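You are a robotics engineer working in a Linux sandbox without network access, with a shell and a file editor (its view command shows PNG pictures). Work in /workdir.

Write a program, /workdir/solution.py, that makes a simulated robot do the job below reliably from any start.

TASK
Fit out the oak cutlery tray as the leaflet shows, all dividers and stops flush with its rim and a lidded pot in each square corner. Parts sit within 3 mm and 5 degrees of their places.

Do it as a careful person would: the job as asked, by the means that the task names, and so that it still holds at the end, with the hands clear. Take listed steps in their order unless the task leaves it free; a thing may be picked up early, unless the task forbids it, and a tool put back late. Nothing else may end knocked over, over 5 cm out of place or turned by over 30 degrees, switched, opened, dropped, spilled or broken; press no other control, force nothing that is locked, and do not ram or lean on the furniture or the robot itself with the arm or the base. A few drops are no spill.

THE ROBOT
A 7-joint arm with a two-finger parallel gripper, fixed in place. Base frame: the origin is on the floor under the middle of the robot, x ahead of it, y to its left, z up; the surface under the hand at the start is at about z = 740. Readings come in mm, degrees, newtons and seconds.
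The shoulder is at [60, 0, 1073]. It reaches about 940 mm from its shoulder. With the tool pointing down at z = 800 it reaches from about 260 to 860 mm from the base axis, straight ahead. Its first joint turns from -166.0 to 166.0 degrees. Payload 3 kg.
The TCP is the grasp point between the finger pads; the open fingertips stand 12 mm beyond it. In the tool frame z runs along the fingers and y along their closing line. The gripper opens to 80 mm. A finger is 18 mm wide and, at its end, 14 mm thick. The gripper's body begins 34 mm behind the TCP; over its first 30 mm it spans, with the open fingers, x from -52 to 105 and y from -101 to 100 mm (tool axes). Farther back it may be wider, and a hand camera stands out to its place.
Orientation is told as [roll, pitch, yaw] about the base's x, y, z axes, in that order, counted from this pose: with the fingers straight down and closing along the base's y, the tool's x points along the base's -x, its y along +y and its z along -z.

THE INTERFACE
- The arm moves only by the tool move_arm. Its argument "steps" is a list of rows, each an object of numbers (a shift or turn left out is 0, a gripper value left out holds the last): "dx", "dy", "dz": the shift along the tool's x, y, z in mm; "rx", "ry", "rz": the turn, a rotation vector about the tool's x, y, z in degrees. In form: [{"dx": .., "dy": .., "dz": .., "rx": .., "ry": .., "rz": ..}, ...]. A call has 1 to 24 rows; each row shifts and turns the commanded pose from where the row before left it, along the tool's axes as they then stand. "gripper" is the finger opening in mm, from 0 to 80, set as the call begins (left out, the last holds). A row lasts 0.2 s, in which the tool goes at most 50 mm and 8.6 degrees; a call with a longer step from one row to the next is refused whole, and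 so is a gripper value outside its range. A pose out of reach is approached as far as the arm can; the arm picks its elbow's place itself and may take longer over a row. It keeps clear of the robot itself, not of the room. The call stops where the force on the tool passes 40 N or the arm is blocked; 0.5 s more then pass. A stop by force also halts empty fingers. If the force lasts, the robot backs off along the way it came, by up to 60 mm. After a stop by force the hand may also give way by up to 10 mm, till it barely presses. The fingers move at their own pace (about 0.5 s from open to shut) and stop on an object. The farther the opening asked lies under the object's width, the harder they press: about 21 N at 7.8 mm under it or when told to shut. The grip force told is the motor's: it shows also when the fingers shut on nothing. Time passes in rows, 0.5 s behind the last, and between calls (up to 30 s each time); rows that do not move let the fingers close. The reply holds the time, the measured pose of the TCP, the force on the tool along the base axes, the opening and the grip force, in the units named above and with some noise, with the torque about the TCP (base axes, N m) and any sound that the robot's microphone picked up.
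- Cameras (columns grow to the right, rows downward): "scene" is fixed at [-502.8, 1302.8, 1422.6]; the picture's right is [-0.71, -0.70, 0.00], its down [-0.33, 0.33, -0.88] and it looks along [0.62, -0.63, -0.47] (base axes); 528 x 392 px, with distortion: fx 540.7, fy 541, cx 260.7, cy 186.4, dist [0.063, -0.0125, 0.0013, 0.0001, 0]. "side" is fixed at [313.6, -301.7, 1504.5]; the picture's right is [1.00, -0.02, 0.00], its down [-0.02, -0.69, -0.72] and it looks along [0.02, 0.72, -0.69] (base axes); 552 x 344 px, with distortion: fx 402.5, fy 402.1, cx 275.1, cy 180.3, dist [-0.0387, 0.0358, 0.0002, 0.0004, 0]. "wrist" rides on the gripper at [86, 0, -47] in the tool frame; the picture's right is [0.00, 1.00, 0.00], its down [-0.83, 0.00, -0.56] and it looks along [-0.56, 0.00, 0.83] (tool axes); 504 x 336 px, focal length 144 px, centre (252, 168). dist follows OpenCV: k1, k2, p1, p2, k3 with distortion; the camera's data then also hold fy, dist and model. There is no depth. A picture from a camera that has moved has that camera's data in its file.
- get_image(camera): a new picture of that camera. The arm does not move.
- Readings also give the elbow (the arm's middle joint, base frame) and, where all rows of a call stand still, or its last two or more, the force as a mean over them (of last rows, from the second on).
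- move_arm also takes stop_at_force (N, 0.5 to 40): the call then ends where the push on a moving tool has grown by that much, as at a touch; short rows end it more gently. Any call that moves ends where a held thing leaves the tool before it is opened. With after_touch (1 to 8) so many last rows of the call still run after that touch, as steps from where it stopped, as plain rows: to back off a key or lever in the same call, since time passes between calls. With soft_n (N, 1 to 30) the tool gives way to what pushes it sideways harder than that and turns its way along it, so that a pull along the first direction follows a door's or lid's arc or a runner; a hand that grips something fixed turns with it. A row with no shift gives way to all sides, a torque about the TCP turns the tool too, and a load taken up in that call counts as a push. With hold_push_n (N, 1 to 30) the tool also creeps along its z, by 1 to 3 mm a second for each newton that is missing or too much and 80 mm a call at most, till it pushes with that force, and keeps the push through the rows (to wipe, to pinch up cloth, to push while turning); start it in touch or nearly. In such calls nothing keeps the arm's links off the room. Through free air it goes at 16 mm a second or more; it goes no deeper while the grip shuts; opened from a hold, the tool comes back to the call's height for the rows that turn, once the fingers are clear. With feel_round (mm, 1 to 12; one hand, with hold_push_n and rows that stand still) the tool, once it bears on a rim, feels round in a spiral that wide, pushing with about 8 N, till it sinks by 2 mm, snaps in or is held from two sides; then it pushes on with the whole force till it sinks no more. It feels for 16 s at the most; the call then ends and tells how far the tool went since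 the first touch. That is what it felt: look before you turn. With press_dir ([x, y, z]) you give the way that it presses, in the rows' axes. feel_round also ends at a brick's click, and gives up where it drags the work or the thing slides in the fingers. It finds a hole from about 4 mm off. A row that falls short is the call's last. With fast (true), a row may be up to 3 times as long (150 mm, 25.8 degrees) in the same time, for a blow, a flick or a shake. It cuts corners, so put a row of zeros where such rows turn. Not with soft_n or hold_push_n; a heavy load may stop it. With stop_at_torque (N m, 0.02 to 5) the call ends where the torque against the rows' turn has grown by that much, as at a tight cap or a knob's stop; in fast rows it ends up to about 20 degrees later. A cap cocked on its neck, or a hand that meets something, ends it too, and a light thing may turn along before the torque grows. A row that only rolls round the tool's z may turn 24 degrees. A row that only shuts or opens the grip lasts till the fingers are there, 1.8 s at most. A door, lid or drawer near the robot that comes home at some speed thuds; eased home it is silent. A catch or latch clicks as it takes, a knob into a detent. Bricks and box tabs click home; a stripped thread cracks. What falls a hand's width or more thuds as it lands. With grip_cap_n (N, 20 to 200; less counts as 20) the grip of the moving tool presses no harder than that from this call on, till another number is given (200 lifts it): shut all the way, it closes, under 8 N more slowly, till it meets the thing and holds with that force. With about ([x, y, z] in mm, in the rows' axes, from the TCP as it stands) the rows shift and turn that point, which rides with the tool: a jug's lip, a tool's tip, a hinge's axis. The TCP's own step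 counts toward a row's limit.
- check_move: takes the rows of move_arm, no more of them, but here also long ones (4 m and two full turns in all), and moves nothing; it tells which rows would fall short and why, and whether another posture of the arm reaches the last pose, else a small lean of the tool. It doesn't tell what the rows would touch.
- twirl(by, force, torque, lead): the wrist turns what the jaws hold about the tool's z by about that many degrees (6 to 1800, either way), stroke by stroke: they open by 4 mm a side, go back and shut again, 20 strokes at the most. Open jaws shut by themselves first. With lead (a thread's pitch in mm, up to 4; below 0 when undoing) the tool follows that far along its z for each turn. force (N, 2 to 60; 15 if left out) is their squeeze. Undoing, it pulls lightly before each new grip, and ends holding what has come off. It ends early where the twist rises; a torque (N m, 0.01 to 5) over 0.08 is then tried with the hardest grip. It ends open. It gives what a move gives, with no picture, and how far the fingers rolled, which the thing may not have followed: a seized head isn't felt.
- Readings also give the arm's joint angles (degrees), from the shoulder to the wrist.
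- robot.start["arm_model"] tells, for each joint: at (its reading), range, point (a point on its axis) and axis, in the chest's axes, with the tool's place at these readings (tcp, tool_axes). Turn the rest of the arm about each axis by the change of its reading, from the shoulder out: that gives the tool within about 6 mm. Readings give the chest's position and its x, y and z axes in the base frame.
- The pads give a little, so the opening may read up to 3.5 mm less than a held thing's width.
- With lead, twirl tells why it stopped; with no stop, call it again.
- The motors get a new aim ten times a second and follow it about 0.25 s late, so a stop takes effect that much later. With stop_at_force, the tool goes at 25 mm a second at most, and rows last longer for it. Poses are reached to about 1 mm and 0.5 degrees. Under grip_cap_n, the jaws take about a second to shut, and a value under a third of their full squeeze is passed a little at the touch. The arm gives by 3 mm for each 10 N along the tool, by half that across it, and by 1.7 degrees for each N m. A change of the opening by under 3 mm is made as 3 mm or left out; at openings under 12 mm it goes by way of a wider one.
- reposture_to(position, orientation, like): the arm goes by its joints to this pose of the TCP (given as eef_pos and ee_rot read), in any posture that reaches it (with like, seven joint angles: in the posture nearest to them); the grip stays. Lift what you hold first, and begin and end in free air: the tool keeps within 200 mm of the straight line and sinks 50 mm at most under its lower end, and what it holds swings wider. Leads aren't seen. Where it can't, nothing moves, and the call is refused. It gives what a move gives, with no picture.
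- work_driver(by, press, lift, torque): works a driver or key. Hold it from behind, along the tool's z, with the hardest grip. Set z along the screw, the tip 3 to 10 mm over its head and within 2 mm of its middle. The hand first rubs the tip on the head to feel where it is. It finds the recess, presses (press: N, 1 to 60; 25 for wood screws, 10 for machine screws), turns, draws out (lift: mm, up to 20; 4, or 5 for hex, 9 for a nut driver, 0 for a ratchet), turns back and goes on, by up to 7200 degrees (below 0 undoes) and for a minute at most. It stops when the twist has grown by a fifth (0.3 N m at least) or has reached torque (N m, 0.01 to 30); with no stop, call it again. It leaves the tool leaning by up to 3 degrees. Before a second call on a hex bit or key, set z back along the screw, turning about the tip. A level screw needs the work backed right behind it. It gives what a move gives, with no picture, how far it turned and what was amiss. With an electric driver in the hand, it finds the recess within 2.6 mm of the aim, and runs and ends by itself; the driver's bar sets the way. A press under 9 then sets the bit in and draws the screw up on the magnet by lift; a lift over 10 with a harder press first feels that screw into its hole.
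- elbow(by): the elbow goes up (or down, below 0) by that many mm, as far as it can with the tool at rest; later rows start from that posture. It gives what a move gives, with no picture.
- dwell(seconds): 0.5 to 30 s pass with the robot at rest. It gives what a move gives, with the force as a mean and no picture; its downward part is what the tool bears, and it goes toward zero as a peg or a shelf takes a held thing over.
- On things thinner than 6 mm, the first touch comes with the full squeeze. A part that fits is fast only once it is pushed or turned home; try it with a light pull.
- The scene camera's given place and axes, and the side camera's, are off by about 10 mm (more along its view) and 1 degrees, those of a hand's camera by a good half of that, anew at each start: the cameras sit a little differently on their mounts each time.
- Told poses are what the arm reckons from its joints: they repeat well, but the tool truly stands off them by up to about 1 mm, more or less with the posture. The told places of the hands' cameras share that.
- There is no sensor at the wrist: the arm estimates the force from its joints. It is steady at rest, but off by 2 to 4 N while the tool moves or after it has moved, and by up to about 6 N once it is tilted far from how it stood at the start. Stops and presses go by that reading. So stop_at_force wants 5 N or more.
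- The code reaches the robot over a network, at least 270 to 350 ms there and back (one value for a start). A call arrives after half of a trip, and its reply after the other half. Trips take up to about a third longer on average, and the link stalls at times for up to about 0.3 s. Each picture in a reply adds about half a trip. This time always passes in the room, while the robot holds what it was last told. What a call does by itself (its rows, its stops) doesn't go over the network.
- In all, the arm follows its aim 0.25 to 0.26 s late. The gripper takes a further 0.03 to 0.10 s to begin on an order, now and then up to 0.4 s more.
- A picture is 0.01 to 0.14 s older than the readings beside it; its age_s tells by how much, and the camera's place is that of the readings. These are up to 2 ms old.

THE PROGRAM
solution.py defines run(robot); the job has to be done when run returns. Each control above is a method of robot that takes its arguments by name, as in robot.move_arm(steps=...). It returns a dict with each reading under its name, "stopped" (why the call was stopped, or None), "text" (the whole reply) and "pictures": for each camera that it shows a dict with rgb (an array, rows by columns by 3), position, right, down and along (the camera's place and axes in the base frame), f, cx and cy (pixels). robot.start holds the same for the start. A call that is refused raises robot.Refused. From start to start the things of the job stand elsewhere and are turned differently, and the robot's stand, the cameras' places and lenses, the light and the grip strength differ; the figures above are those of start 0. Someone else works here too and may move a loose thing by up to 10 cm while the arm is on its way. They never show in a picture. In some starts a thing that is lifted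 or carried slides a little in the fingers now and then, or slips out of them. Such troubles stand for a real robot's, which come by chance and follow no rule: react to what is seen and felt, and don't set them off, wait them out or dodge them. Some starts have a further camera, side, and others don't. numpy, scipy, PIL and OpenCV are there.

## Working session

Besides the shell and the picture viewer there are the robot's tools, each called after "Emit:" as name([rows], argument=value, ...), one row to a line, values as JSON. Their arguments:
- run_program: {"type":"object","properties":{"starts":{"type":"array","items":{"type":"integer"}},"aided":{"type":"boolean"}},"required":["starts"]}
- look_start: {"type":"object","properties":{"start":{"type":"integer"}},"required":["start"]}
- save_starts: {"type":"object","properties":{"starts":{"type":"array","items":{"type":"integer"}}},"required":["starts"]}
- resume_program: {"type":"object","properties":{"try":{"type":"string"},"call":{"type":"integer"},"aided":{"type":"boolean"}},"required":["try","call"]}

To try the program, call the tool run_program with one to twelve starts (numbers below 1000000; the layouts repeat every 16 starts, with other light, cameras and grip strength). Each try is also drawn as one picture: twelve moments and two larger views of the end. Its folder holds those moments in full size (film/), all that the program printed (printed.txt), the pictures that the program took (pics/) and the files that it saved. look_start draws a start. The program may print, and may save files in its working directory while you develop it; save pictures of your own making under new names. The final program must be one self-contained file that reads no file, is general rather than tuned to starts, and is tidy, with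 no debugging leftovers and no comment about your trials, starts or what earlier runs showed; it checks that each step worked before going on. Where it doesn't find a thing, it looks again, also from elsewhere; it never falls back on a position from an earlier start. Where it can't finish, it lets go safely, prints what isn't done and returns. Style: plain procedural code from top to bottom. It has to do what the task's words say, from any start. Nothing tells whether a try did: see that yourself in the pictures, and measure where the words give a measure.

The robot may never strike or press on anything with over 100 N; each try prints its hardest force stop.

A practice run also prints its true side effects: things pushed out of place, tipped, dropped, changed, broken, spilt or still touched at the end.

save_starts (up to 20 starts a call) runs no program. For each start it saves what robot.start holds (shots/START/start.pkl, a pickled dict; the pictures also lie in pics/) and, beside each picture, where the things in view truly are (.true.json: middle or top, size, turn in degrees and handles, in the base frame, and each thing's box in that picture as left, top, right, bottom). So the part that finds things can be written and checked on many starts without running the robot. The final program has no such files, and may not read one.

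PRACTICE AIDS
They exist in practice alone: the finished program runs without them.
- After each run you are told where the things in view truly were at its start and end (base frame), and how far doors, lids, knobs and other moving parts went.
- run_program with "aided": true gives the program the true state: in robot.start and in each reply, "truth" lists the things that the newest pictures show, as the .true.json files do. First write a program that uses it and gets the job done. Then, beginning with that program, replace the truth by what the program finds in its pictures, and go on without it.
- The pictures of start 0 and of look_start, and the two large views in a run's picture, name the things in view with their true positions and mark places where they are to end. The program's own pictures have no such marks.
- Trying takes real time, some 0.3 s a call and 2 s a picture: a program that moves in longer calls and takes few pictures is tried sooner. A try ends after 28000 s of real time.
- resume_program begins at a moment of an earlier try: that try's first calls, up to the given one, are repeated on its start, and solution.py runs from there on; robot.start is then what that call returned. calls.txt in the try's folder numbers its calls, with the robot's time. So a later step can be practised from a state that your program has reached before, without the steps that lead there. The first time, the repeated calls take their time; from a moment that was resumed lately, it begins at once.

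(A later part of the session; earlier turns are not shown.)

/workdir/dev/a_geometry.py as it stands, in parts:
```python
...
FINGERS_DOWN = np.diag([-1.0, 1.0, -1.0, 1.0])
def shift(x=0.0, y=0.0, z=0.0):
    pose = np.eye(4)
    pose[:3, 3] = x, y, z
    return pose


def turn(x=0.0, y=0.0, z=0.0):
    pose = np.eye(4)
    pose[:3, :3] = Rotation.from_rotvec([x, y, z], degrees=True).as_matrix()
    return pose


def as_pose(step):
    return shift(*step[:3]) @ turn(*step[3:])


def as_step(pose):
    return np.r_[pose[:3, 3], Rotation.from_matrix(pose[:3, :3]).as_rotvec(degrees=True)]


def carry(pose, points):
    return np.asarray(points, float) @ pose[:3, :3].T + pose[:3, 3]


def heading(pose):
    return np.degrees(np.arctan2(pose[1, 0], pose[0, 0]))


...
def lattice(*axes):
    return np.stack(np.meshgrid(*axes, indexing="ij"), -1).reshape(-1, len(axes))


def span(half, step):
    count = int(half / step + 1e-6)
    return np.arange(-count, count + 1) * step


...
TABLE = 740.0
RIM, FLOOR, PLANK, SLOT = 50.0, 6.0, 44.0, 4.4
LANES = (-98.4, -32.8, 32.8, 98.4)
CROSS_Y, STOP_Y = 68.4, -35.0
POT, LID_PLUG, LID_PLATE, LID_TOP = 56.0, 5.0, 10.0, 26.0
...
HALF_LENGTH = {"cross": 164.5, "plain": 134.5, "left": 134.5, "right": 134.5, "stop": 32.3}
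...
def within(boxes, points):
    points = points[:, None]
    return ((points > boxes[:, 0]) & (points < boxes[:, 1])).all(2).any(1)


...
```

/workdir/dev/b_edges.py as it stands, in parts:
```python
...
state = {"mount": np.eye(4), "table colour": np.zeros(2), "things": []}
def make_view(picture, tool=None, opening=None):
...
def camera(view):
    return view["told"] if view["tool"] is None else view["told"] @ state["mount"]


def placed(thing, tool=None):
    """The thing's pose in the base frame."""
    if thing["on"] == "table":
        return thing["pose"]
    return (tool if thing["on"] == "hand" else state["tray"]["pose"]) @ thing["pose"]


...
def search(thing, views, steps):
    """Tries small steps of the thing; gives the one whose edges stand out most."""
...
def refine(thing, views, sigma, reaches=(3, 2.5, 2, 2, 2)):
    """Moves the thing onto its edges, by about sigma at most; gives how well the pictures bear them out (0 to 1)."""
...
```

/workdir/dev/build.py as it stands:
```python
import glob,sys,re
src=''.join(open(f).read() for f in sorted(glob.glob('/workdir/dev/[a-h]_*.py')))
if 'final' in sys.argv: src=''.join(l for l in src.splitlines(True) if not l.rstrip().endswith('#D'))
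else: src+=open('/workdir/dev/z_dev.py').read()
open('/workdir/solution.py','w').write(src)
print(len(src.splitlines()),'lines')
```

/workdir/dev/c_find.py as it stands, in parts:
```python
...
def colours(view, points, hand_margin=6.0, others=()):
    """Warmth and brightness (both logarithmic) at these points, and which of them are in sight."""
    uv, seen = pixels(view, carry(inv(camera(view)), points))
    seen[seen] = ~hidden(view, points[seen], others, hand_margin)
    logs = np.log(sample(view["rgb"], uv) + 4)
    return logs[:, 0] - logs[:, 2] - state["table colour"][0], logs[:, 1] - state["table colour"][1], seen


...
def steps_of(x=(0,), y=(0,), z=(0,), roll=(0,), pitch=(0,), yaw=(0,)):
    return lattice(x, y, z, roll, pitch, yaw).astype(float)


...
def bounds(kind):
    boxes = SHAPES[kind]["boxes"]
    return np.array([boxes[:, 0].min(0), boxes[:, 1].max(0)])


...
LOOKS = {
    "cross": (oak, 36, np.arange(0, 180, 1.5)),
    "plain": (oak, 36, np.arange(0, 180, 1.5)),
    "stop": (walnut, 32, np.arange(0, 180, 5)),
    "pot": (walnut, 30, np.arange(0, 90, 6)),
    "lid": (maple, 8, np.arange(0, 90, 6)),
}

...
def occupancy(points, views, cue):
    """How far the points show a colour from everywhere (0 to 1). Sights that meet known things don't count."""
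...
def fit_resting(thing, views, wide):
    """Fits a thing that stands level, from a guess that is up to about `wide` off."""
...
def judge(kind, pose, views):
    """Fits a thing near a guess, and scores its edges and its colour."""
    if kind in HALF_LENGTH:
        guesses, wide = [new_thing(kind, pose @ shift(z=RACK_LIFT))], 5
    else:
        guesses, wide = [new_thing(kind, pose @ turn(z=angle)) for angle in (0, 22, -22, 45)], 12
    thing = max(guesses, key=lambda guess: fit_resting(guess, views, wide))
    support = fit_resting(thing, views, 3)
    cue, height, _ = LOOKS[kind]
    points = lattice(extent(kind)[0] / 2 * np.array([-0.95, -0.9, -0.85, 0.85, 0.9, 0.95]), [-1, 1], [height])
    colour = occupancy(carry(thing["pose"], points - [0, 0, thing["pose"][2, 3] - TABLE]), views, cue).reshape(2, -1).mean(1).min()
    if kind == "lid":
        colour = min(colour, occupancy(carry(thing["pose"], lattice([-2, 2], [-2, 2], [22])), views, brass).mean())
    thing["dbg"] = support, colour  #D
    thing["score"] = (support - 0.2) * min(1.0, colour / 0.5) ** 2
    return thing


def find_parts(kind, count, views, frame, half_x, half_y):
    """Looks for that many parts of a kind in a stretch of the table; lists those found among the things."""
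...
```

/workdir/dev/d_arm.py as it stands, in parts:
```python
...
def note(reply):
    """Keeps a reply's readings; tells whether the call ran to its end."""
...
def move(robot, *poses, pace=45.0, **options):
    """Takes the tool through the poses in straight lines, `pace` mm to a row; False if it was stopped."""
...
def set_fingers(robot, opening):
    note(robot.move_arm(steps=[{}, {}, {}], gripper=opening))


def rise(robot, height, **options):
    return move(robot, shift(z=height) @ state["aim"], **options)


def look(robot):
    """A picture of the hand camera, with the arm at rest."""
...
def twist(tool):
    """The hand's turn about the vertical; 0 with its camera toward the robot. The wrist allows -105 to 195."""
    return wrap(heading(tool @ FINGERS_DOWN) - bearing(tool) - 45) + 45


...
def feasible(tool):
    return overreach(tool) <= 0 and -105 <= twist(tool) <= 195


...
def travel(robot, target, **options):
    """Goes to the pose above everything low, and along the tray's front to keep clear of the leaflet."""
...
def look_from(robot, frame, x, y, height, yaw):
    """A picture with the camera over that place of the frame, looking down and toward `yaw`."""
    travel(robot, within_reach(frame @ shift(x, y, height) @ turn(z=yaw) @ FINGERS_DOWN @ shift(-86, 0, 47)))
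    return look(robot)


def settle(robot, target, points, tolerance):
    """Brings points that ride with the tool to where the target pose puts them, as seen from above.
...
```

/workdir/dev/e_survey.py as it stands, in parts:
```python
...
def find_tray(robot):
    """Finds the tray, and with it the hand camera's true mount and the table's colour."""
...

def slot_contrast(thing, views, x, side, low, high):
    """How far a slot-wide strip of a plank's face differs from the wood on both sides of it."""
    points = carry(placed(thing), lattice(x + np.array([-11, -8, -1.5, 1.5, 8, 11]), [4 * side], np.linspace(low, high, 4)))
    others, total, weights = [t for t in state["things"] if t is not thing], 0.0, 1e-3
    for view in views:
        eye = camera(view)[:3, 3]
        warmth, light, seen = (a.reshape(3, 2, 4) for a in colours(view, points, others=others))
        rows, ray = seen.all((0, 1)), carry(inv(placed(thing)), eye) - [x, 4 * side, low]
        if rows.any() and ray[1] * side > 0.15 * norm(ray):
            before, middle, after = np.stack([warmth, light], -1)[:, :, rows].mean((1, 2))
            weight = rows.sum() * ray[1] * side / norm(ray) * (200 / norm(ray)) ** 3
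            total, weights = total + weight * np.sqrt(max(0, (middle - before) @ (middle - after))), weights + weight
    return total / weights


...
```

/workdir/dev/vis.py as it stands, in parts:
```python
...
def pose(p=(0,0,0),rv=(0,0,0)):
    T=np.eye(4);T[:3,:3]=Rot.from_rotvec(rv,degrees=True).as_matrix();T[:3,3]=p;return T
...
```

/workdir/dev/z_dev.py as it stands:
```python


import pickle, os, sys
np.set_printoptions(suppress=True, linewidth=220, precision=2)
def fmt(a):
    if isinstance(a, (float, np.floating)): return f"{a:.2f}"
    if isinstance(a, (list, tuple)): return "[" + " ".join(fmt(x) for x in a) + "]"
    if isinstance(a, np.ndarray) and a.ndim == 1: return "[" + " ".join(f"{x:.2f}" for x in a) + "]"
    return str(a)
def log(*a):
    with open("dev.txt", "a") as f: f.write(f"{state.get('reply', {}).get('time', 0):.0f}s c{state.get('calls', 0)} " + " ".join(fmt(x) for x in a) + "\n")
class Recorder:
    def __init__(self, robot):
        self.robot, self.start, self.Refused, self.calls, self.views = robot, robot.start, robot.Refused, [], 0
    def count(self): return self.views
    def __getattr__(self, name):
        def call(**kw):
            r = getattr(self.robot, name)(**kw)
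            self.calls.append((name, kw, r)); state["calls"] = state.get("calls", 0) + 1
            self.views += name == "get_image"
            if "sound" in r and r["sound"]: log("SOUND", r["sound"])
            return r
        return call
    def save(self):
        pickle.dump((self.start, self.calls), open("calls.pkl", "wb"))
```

View /workdir/dev/b.png

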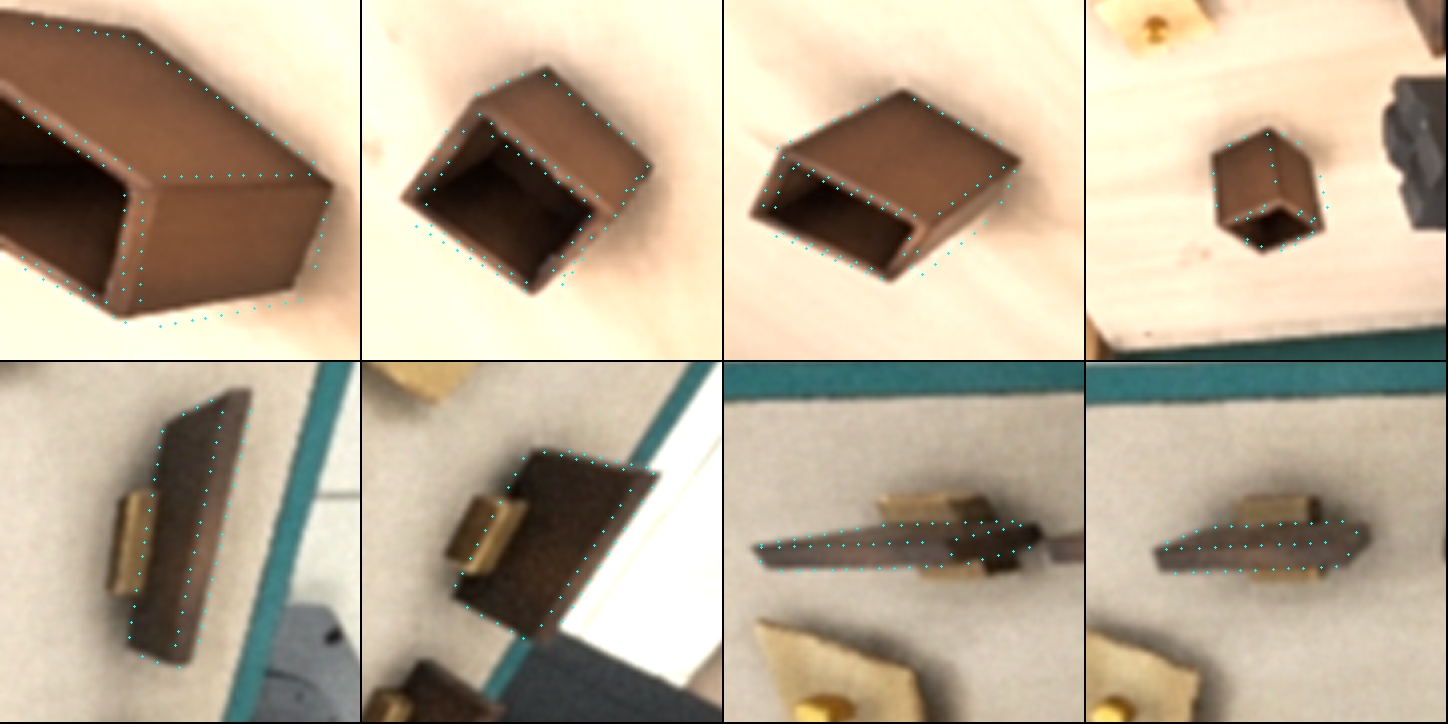

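```bash
cd /workdir/dev; python3 - <<'E'
s=open('c_find.py').read()
s=s.replace('''    support = fit_resting(thing, views, 3)
''','''    support = [fit_resting(thing, views, reach) for reach in (wide * 0.7, 3)][-1]
''')
open('c_find.py','w').write(s)
s=open('e_survey.py').read()
a=s.index("def slot_contrast")
s=s[:a]+'''def slot_contrast(plank, views, x, side, rows, facing):
    """How far a slot-wide strip of a plank differs from the wood before and after it.

    rows are (y, z) places on the face whose normal is `facing`; side mirrors them.
    """
    points = np.array([[x + dx, y * side, z] for dx in (-11, -8, -1.5, 1.5, 8, 11) for y, z in rows])
    others, total, weights = [t for t in state["things"] if t is not plank], 0.0, 1e-3
    for view in views:
        warmth, light, seen = (a.reshape(3, 2, -1) for a in colours(view, carry(plank["pose"], points), others=others))
        clear, ray = seen.all((0, 1)), carry(inv(plank["pose"]), camera(view)[:3, 3]) - points.mean(0)
        squarely = ray * [1, side, 1] @ facing / norm(ray)
        if clear.any() and squarely > 0.15:
            before, middle, after = np.stack([warmth, light], -1)[:, :, clear].mean((1, 2))
            weight = clear.sum() * squarely * (200 / norm(ray)) ** 4
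            total, weights = total + weight * np.sqrt(max(0, (middle - before) @ (middle - after))), weights + weight
    return total / weights


def tell_dividers(robot, planks, kinds, views):
    """Turns the long dividers' frames so that the notch is at +x, and tells them apart by their grooves."""
    def notch(plank, x):
        return max(slot_contrast(plank, views, x, side, [(4, 15), (4, 17), (4, 19)], (0, 1, 0)) for side in (1, -1))

    def groove(plank, side):
        return (slot_contrast(plank, views, STOP_Y, side, [(4, z) for z in range(20, 42, 5)], (0, 1, 0))
                + slot_contrast(plank, views, STOP_Y, side, [(2.2, 43.8), (3, 43.5)], (0, 0, 1)))

    for plank in planks:
        log("notch", notch(plank, CROSS_Y), notch(plank, -CROSS_Y))  #D
        plank["pose"] = plank["pose"] @ turn(z=180 * (notch(plank, -CROSS_Y) > notch(plank, CROSS_Y)))
    views = views + [look_from(robot, plank["pose"], STOP_Y - 25, 0, 150, 0) for plank in planks]
    marks = [{"plain": 0, "left": groove(p, 1) - groove(p, -1), "right": groove(p, -1) - groove(p, 1)} for p in planks]
    log("grooves", [(groove(p, 1), groove(p, -1)) for p in planks])  #D
    best = max(itertools.permutations(kinds, len(planks)), key=lambda order: sum(m[k] for m, k in zip(marks, order)))
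    for plank, kind in zip(planks, best):
        plank["kind"] = kind


def survey(robot, wanted):
    """Looks over the table on both sides of the tray and lists the wanted parts anew."""
    frame = state["tray"]["pose"]
    state["views"] = views = [look_from(robot, frame, x, y, 250, yaw) for x, y, yaw in (
        (560, -70, 180), (480, 120, 180), (300, 110, 180), (400, -40, 180), (470, -170, 90), (320, -170, 90),
        (170, -170, 90), (-160, -140, 90), (-300, -170, 90), (-450, -120, 90), (-300, 60, 180), (-140, 60, 180))]
    state["things"] = [t for t in state["things"] if t["on"] != "table" or t is state["tray"]]
    long_kinds = [kind for kind in wanted if kind in ("plain", "left", "right")]
    for kind in LOOKS:
        count = len(long_kinds) if kind == "plain" else wanted.count(kind)
        found = find_parts(kind, count, views, frame @ shift(0, 70), 620, 280) if count else []
        if kind == "plain" and found:
            tell_dividers(robot, found, long_kinds, views)
    log([(t["kind"], round(heading(inv(frame) @ placed(t)))) for t in state["things"]])  #D
'''
open('e_survey.py','w').write(s)
s=open('c_find.py').read()
a=s.index('    "stop": (walnut');b=s.index('    "lid": (maple')
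s=s[:a]+'''    "pot": (walnut, 30, np.arange(0, 90, 6)),
    "stop": (walnut, 32, np.arange(0, 180, 5)),
'''+s[b:]
open('c_find.py','w').write(s)
E
cat > f_task.py <<'E'

# ---------------------------------------------------------------- picking up

GRIP_WIDTH = {"pot": POT, "lid": 13.0}
OPENING = {"pot": 80, "lid": 34}
SYMMETRY = {"cross": (0, 180), "stop": (0, 180), "pot": (0, 90, 180, 270), "lid": (0, 90, 180, 270)}


def grips(kind):
    """The tool's poses, in the part's frame, from which it may be held."""
    if kind == "lid":
        return [turn(z=angle) @ shift(z=LID_TOP - 2) @ FINGERS_DOWN for angle in range(0, 360, 15)]
    if kind in SYMMETRY:
        return [turn(z=angle) @ shift(z=POT + 2 if kind == "pot" else PLANK - 12) @ FINGERS_DOWN for angle in SYMMETRY[kind]]
    # A long divider is held so that the camera sees its near end face.
    camera_x = (inv(state["camera to tool"]) @ state["mount"])[0, 3]
    return [shift(camera_x - 18 - HALF_LENGTH[kind], 0, PLANK - 12) @ FINGERS_DOWN]


def crowding(tool, part):
    """How much stands in or near the room that the open hand takes at this pose."""
    body = lattice(np.linspace(-67, 120, 9), np.linspace(-116, 116, 11), [-28])
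    half = OPENING.get(part["kind"], 24) / 2
    fingers = lattice([-13, 13], [-half - 20, -half, half, half + 20], [14])
    points = carry(tool, np.r_[body, fingers])
    others = [t for t in state["things"] if t is not part]
    hits = sum(within(bounds(t["kind"])[None], carry(inv(placed(t)), points)).sum() for t in others)
    return hits + occupancy(points[:len(body)], state["views"], not_table).sum() / 3


def choose_grip(part):
    def cost(grip):
        tool = part["pose"] @ grip
        return crowding(tool, part) + abs(twist(tool) - 20) / 100 + 1000 * (not feasible(shift(z=60) @ tool))

    log("grips", [round(cost(g)) for g in grips(part["kind"])])  #D
    return min(grips(part["kind"]), key=cost)


def pick(robot, part):
    """Takes the part where it stands, after a last look at it; tells whether it is in the hand."""
    kind, grip = part["kind"], choose_grip(part)
    travel(robot, shift(z=55) @ part["pose"] @ grip, gripper=OPENING.get(kind, 24))
    view, before = look(robot), part["pose"]
    support = fit_resting(part, [view], 4)
    log("pre-grasp", kind, view["n"], support, as_step(inv(before) @ part["pose"]))  #D
    if support < 0.3:
        return False
    tool = shift(*part["pose"][:3, 3]) @ turn(z=heading(part["pose"])) @ grip
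    move(robot, shift(z=32) @ tool)
    if move(robot, tool, stop_at_force=10):
        set_fingers(robot, 0)
        log("gripped", state["opening"], state["force"], as_step(inv(tool) @ state["tool"]))  #D
        if abs(state["opening"] - GRIP_WIDTH.get(kind, 8.0) + 1) < 3:
            part.update(on="hand", pose=inv(grip))
            return rise(robot, 70, pace=20)
        set_fingers(robot, OPENING.get(kind, 24))
    rise(robot, 70, pace=20)
    return False


# ---------------------------------------------------------------- fitting in


def fit_held(part, views):
    """Fits the part in the hand, where it can slide and pivot between the finger pads."""
    pads = inv(part["pose"])
    slides = [as_step(pads @ shift(x, y, z) @ turn(y=pitch) @ part["pose"])
              for x, y, z, pitch in lattice(span(3, 0.5), span(0.6, 0.3), span(3, 0.5), span(3, 0.5))]
    part["pose"] = part["pose"] @ as_pose(search(part, views, np.array(slides)))
    return refine(part, views, (2, 1, 2, 0.3, 1, 2 if part["kind"] == "lid" else 0.3), (2, 1.5, 1.5, 1.5))


def track_tray(views):
    tray = state["tray"]
    tray["pose"] = shift(*tray["pose"][:2, 3], TABLE) @ turn(z=heading(tray["pose"]))
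    tray["pose"] = tray["pose"] @ as_pose(search(tray, views, steps_of(span(4, 0.5), span(4, 0.5), span(1, 0.5), yaw=span(1.5, 0.25))))
    return refine(tray, views, (3, 3, 1, 0.2, 0.2, 1), (2.5, 2, 2, 2))


def foot(part):
    """The corners of the part's underside, in its own frame."""
    low, high = bounds(part["kind"])
    return lattice([low[0], high[0]], [low[1], high[1]], [0])


def insert(robot, part, seat):
    """Lowers the held part into its seat, a pose in the tray's frame."""
    kind = part["kind"]
    depth = LID_PLUG if kind == "lid" else RIM - FLOOR

    def tool_at(height):
        return state["tray"]["pose"] @ seat @ shift(z=height) @ inv(part["pose"])

    def awkward(angle):
        tool = state["tray"]["pose"] @ seat @ turn(z=angle) @ inv(part["pose"])
        return abs(twist(tool) - 30) + 1000 * (not feasible(tool))

    seat = seat @ turn(z=min(SYMMETRY.get(kind, (0,)), key=awkward))
    travel(robot, tool_at(depth + 25) @ shift(28))
    for attempt in range(4):
        views = [look(robot)]
        move(robot, tool_at(depth + 8))
        views.append(look(robot))
        before, tray_before = part["pose"], state["tray"]["pose"]
        held, tray = fit_held(part, views), track_tray(views)
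        log("hover", kind, views[1]["n"], held, as_step(inv(before) @ part["pose"]), tray, as_step(inv(tray_before) @ state["tray"]["pose"]))  #D
        settle(robot, tool_at(depth + 4), carry(part["pose"], foot(part)), (0.3, 0.25))
        log("err", (carry(inv(tool_at(depth + 4)) @ state["tool"], carry(part["pose"], foot(part))) - carry(part["pose"], foot(part)))[[0, 2]].ravel())  #D
        caught = False
        for down in (min(12, depth + 4), depth - 9):
            if down > 0 and not caught:
                free = rise(robot, -down, pace=3, stop_at_force=8)
                before, view = part["pose"], look(robot)
                held = fit_held(part, [view])
                slipped = np.abs(carry(part["pose"], foot(part)) - carry(before, foot(part))).max()
                log("down", view["n"], free, state["force"], held, as_step(inv(before) @ part["pose"]), slipped)  #D
                caught = not free or slipped > 3.5
        if not caught:
            break
        rise(robot, (tool_at(depth + 25) - state["aim"])[2, 3], pace=10)
        move(robot, tool_at(depth + 25) @ shift(28))
    else:
        return False
    set_fingers(robot, GRIP_WIDTH.get(kind, 8.0) + 10)
    part.update(on="tray", pose=seat)
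    rise(robot, 70, pace=15)
    view = look(robot)
    tray = track_tray([view])
    support = refine(part, [view], (1, 1, 2, 0.3, 1, 0.5))
    log("seated", view["n"], tray, support, as_step(inv(seat) @ part["pose"]))  #D
    return True


JOBS = [("cross", shift(0, CROSS_Y, FLOOR))]
JOBS += [(kind, shift(LANES[lane], 0, FLOOR) @ turn(z=90)) for kind, lane in (("plain", 1), ("plain", 2), ("left", 0), ("right", 3))]
JOBS += [("stop", shift(side * 132.2, STOP_Y, FLOOR)) for side in (-1, 1)]
JOBS += [("pot", shift(side * 131.2, 101.2, FLOOR)) for side in (-1, 1)]
JOBS += [("lid", shift(side * 131.2, 101.2, FLOOR + POT - LID_PLUG)) for side in (-1, 1)]


def work(robot):
    note(robot.start)
    state["camera to tool"] = inv(make_view(robot.start["pictures"]["wrist"])["told"]) @ state["tool"]
    find_tray(robot)
    survey(robot, [kind for kind, _ in JOBS])
    for kind, seat in JOBS:
        part = min((t for t in state["things"] if t["kind"] == kind and t["on"] == "table"), key=lambda t: norm(t["pose"][:2, 3]))
        if not (pick(robot, part) and insert(robot, part, seat)):
            return


def run(robot):
    robot = Recorder(robot)  #D
    try:
        work(robot)
    finally:
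        robot.save()  #D
E
python3 build.py
```

```text
950 lines
```

Emit:
run_program(starts=[10])

```text
start 10: the program ran to its end; ended at 637 s after 388 calls; force stops 0; side effects: insert pot2 is still touched; picture: runs/011_start10/film.png
truly, at the start (base frame, mm): cross divider middle [521.0, -75.0, 766.0], turned 0.0 degrees; housed divider middle [492.0, 468.0, 766.0], turned -90.0 degrees; plain divider middle [492.0, 375.0, 766.0], turned -90.0 degrees; plain divider middle [492.0, 515.0, 766.0], turned -90.0 degrees; housed divider middle [492.0, 422.0, 766.0], turned -90.0 degrees; lane stop middle [370.0, -150.0, 766.0], turned -90.0 degrees; walnut pot middle [605.0, -186.0, 768.0], turned -141.0 degrees; pot lid middle [442.0, -157.0, 753.0], turned -18.0 degrees; lane stop middle [370.0, -245.0, 766.0], turned -90.0 degrees; walnut pot middle [428.0, -349.0, 768.0], turned 90.0 degrees; pot lid middle [586.0, -293.0, 753.0], turned 62.0 degrees; oak cutlery tray middle [505.0, 150.0, 765.0], turned -90.0 degrees
truly, at the end (base frame, mm): cross divider middle [573.0, 150.0, 768.0], turned 90.0 degrees; housed divider middle [505.0, 248.0, 768.0], turned -90.0 degrees; plain divider middle [505.0, 183.0, 768.0], turned -90.0 degrees; plain divider middle [505.0, 117.0, 768.0], turned -90.0 degrees; housed divider middle [505.0, 51.0, 768.0], turned -90.0 degrees; lane stop middle [470.0, 281.0, 768.0], turned 90.0 degrees; walnut pot middle [605.0, -186.0, 768.0], turned -141.0 degrees; pot lid middle [442.0, -157.0, 753.0], turned -18.0 degrees; lane stop middle [470.0, 17.0, 768.0], turned 90.0 degrees; walnut pot middle [609.0, 256.0, 840.0], turned -91.0 degrees; pot lid middle [586.0, -293.0, 753.0],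 turned 62.0 degrees; oak cutlery tray middle [505.0, 150.0, 765.0], turned -90.0 degrees; leaflet middle [839.0, 181.0, 873.0], turned -93.0 degrees
```

```bash
cd /workdir; cat runs/011_start10/dev.txt; cat runs/011_start10/printed.txt | tail -30; ls runs/011_start10; wc -l dev/*.py
```

```text
0s c0 stopped: None [0.00 0.00 0.00] [397.60 373.20 1055.60]
42s c21 tray 0.60 1.00 [-1.21 0.27 2.15 -0.04 -0.12 -0.08] [505.50 149.67 740.00 0.00 0.00 90.02]
106s c57 cross [[0.34 0.54 0.84 225 16] [0.01 0.52 0.08 -225 17] [0.00 0.42 0.07 -365 -6]]
106s c57 plain [[0.44 0.64 0.87 -318 -13] [0.43 0.63 0.75 -272 -13] [0.39 0.64 0.47 -225 -13] [0.36 0.56 0.53 -365 -13] [0.00 0.23 0.00 -615 65] [0.00 0.24 0.00 -529 -191]]
106s c57 notch 0.89 0.00
106s c57 notch 0.75 0.00
106s c57 notch 0.91 0.03
106s c57 notch 0.70 0.05
133s c69 grooves [[0.87 0.06] [0.04 1.05] [0.03 0.04] [0.02 0.06]]
133s c69 pot [[0.35 0.55 0.73 498 -77] [0.34 0.54 0.70 336 99] [0.01 0.26 0.16 85 269] [0.00 0.20 0.00 201 -2]]
133s c69 stop [[0.43 0.63 0.72 300 -135] [0.43 0.63 0.63 395 -135] [0.04 0.26 0.41 120 260] [0.01 0.21 0.30 -616 125]]
133s c69 lid [[0.28 0.48 0.53 443 81] [0.26 0.52 0.45 307 -63] [0.00 0.36 0.00 -165 291] [-0.00 0.20 0.00 -196 71]]
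133s c69 [[tray 0] [cross 90] [left 90] [right 90] [plain 90] [plain 90] [pot 0] [pot 39] [stop 0] [stop 0] [lid 63] [lid 72]]
133s c69 grips [4 5]
149s c72 pre-grasp cross 23 0.56 [-0.52 0.04 -0.37 -0.02 -0.02 0.00]
154s c75 gripped 8.00 [0.10 -0.10 1.40] [0.08 -0.16 0.73 -0.10 -0.00 0.01]
165s c82 hover cross 25 0.47 [0.06 -0.55 1.00 0.05 -0.10 0.06] 0.57 [-0.06 0.12 0.02 -0.05 -0.07 0.03]
196s c105 settle 11 [0.15 0.28 0.26]
196s c105 err [0.15 0.28 0.26 0.15 -0.24 -0.16]
199s c108 down 26 True [-0.80 -0.20 0.60] 0.48 [-0.17 0.00 0.04 0.00 0.09 0.01] 0.30
205s c111 down 27 True [-1.00 -0.50 0.40] 0.60 [-0.19 -0.02 0.08 -0.00 0.04 -0.02] 0.19
211s c115 seated 28 0.58 0.47 [-0.35 0.10 0.01 0.08 -0.18 -0.10]
211s c115 grips [14]
218s c118 pre-grasp plain 29 0.64 [-0.66 0.18 -0.04 -0.00 -0.01 0.03]
223s c121 gripped 8.00 [-0.60 -0.60 3.10] [-0.07 -0.35 0.47 -0.10 -0.20 -0.08]
232s c128 hover plain 31 0.65 [-0.16 -0.68 1.58 0.02 -0.03 -0.02] 0.48 [-0.05 -0.45 0.68 0.13 0.05 -0.02]
243s c135 settle 3 [0.07 0.19 0.70]
243s c135 err [0.07 -0.11 0.70 0.07 -0.19 -0.60]
246s c138 down 32 True [-0.20 -0.70 1.30] 0.66 [0.05 0.01 0.32 0.01 -0.10 0.00] 0.55
252s c141 down 33 True [0.10 0.10 0.20] 0.71 [-0.08 0.07 0.11 0.00 0.00 0.03] 0.14
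258s c145 seated 34 0.56 0.68 [0.14 -0.10 -0.50 0.01 -0.56 -0.07]
258s c145 grips [13]
264s c148 pre-grasp plain 35 0.62 [-0.38 0.60 -0.05 0.00 -0.05 0.37]
270s c151 gripped 8.00 [-0.80 0.50 -0.30] [-0.35 0.19 -0.83 0.00 -0.20 0.32]
280s c158 hover plain 37 0.64 [-0.97 -0.66 1.18 0.01 -0.26 -0.01] 0.53 [-0.13 0.17 -0.11 0.03 0.06 0.02]
301s c173 settle 7 [0.19 0.25 0.16]
301s c173 err [-0.19 0.25 -0.12 -0.19 0.15 0.03]
304s c176 down 38 True [0.30 -0.40 0.30] 0.61 [-0.36 -0.12 -0.94 -0.09 0.48 -0.03] 2.06
310s c179 down 39 True [0.00 -0.70 0.50] 0.66 [-1.10 0.03 0.79 -0.00 -0.55 0.02] 2.09
316s c183 seated 40 0.51 0.64 [1.00 -0.04 -0.46 0.00 -0.16 0.00]
316s c183 grips [17]
323s c186 pre-grasp left 41 0.53 [-0.67 -0.30 -0.10 -0.00 -0.02 0.16]
328s c189 gripped 8.00 [-0.80 -0.40 1.00] [-0.06 0.18 -0.75 0.20 0.10 0.16]
337s c196 hover left 43 0.60 [-0.25 -0.61 0.35 -0.01 -0.36 0.01] 0.54 [0.09 -0.04 0.38 -0.01 -0.09 -0.00]
346s c201 settle 2 [0.32 0.03 0.15]
346s c201 err [-0.32 -0.00 -0.03 -0.32 0.03 0.15]
349s c204 down 44 True [-0.30 -1.60 -1.00] 0.57 [-0.45 -0.19 -0.69 -0.04 0.42 -0.08] 1.69
355s c207 down 45 True [-0.50 -1.10 -0.60] 0.68 [-0.01 0.04 0.33 -0.01 -0.08 0.03] 0.53
361s c211 seated 46 0.50 0.59 [0.22 -0.24 -0.78 0.02 -0.05 -0.02]
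361s c211 grips [17]
366s c214 pre-grasp right 47 0.50 [-0.61 0.15 -0.09 -0.01 0.01 0.07]
372s c217 gripped 8.00 [-0.80 -0.70 0.50] [0.50 -0.79 -0.63 -0.30 -0.00 0.05]
382s c224 hover right 49 0.57 [0.24 -0.62 0.48 -0.02 -0.22 0.01] 0.55 [-0.15 -0.25 -0.13 0.01 0.07 0.02]
396s c233 settle 4 [0.01 0.30 0.38]
396s c233 err [-0.00 -0.26 -0.05 -0.01 -0.30 0.38]
399s c236 down 50 True [-0.90 -1.00 -0.40] 0.59 [-0.03 -0.02 0.17 -0.08 -0.01 0.02] 0.19
405s c239 down 51 True [-0.80 0.50 -1.10] 0.62 [-2.41 -0.13 -0.42 0.01 0.37 -0.07] 2.41
411s c243 seated 52 0.55 0.61 [0.75 -0.62 0.45 0.04 -0.02 -0.01]
411s c243 grips [13 14]
417s c246 pre-grasp stop 53 0.58 [-0.15 -0.76 0.34 -0.00 -0.01 -0.40]
423s c249 gripped 8.00 [-0.20 -1.50 1.40] [-0.46 -0.27 -0.96 0.20 0.00 0.08]
437s c257 hover stop 55 0.61 [-0.65 -0.65 -0.96 -0.02 -0.07 -0.00] 0.60 [0.25 0.48 -0.35 -0.07 -0.15 -0.02]
445s c262 settle 2 [0.15 0.16 0.20]
445s c262 err [0.14 0.09 -0.02 0.14 0.16 0.20]
448s c265 down 56 True [0.30 -1.10 -0.10] 0.61 [-0.36 0.01 0.14 0.02 0.11 0.01] 0.36
454s c268 down 57 True [-0.30 -0.70 0.50] 0.66 [-1.81 0.00 0.60 -0.00 -2.17 0.01] 1.83
460s c272 seated 58 0.67 0.40 [0.75 0.53 0.23 -0.05 -0.16 0.19]
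460s c272 grips [13 14]
470s c276 pre-grasp stop 59 0.58 [0.15 -0.67 -0.03 0.02 0.01 -0.60]
476s c279 gripped 8.00 [-0.50 -1.80 0.10] [-1.28 0.42 -2.03 0.10 -0.00 -0.10]
490s c287 hover stop 61 0.51 [-1.58 -0.61 -1.71 0.02 -0.30 0.01] 0.56 [-0.17 0.30 -0.82 -0.09 -0.04 -0.00]
514s c304 settle 8 [0.28 0.05 0.09]
514s c304 err [0.28 0.05 -0.08 0.28 0.03 -0.02]
517s c307 down 62 True [-0.80 -1.30 0.40] 0.55 [-0.32 0.01 0.10 0.01 0.17 0.01] 0.32
523s c310 down 63 True [0.30 0.50 0.20] 0.59 [-2.94 -0.03 1.16 0.01 -1.51 -0.04] 2.96
529s c314 seated 64 0.57 0.33 [-0.03 0.50 -3.14 -0.04 0.03 -0.38]
529s c314 grips [11 15 14 1012]
539s c318 pre-grasp pot 65 0.66 [0.22 -0.54 -1.28 0.00 -0.03 -0.46]
545s c321 gripped 55.40 [-0.20 -1.10 1.40] [-0.17 -0.54 -0.23 0.20 0.00 0.15]
559s c329 hover pot 67 0.47 [-0.69 0.89 -3.11 0.11 -1.62 0.46] 0.58 [-0.13 -0.72 -0.63 -0.09 0.43 -0.09]
569s c336 settle 3 [0.27 0.17 0.49]
569s c336 err [0.27 -0.16 0.41 0.27 -0.17 0.49]
569s c337 stopped: stopped in row 4: the force on the tool changed by as much as was asked; the commanded pose now lies on the row's line, as far along as the tool got [0.30 -1.20 -0.50] [607.50 282.70 851.60]
572s c339 down 68 False [0.30 -1.20 -0.50] 0.44 [-1.73 0.06 -0.28 -0.18 0.98 -0.27] 1.87
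581s c346 hover pot 70 0.47 [2.31 0.36 1.31 0.24 -2.55 0.33] 0.59 [0.40 -0.08 0.39 0.12 -0.03 -0.20]
595s c355 settle 4 [0.16 0.29 0.18]
595s c355 err [0.16 -0.26 0.00 0.15 -0.29 0.18]
595s c356 stopped: stopped in row 4: the force on the tool changed by as much as was asked; the commanded pose now lies on the row's line, as far along as the tool got [-0.50 -1.90 -0.50] [608.00 283.10 852.20]
598s c358 down 71 False [-0.50 -1.90 -0.60] 0.47 [-2.30 0.30 -0.48 0.04 1.57 0.04] 2.32
606s c365 hover pot 73 0.47 [3.84 -0.30 0.81 -0.05 -3.27 0.35] 0.59 [-0.83 -0.05 -0.73 -0.12 0.08 0.25]
612s c368 settle 1 [0.07 0.08 0.55]
612s c368 err [0.03 0.08 -0.55 0.02 -0.00 -0.49]
612s c369 stopped: stopped in row 4: the force on the tool changed by as much as was asked; the commanded pose now lies on the row's line, as far along as the tool got [-1.10 -1.80 1.70] [607.00 284.40 851.40]
614s c371 down 74 False [-0.70 -1.60 0.70] 0.44 [-2.54 0.28 -0.53 0.05 2.05 -0.06] 2.58
622s c378 hover pot 76 0.47 [3.57 -0.01 1.12 0.26 -3.40 -0.12] 0.60 [0.25 0.14 -0.15 -0.05 0.06 -0.00]
630s c383 settle 2 [0.04 0.13 0.16]
630s c383 err [0.02 -0.06 0.16 0.03 -0.13 0.04]
630s c384 stopped: stopped in row 3: the force on the tool changed by as much as was asked; the commanded pose now lies on the row's line, as far along as the tool got [0.40 0.10 -0.10] [607.70 284.50 851.20]
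633s c386 down 77 False [0.40 0.10 -0.10] 0.43 [-3.41 0.68 1.08 -0.19 1.81 -0.19] 3.70
calls.pkl
calls.txt
dev.txt
film
film.png
pics
printed.txt
solution.py
  167 dev/a_geometry.py
  156 dev/b_edges.py
   53 dev/ba0.py
   36 dev/ba1.py
    6 dev/build.py
  240 dev/c_find.py
  116 dev/d_arm.py
   88 dev/e_survey.py
  158 dev/f_task.py
   28 dev/head.py
   41 dev/head2.py
   11 dev/t.py
   24 dev/tab.py
   55 dev/util.py
   79 dev/vis.py
   25 dev/z_dev.py
   10 dev/zoom.py
 1293 total
```

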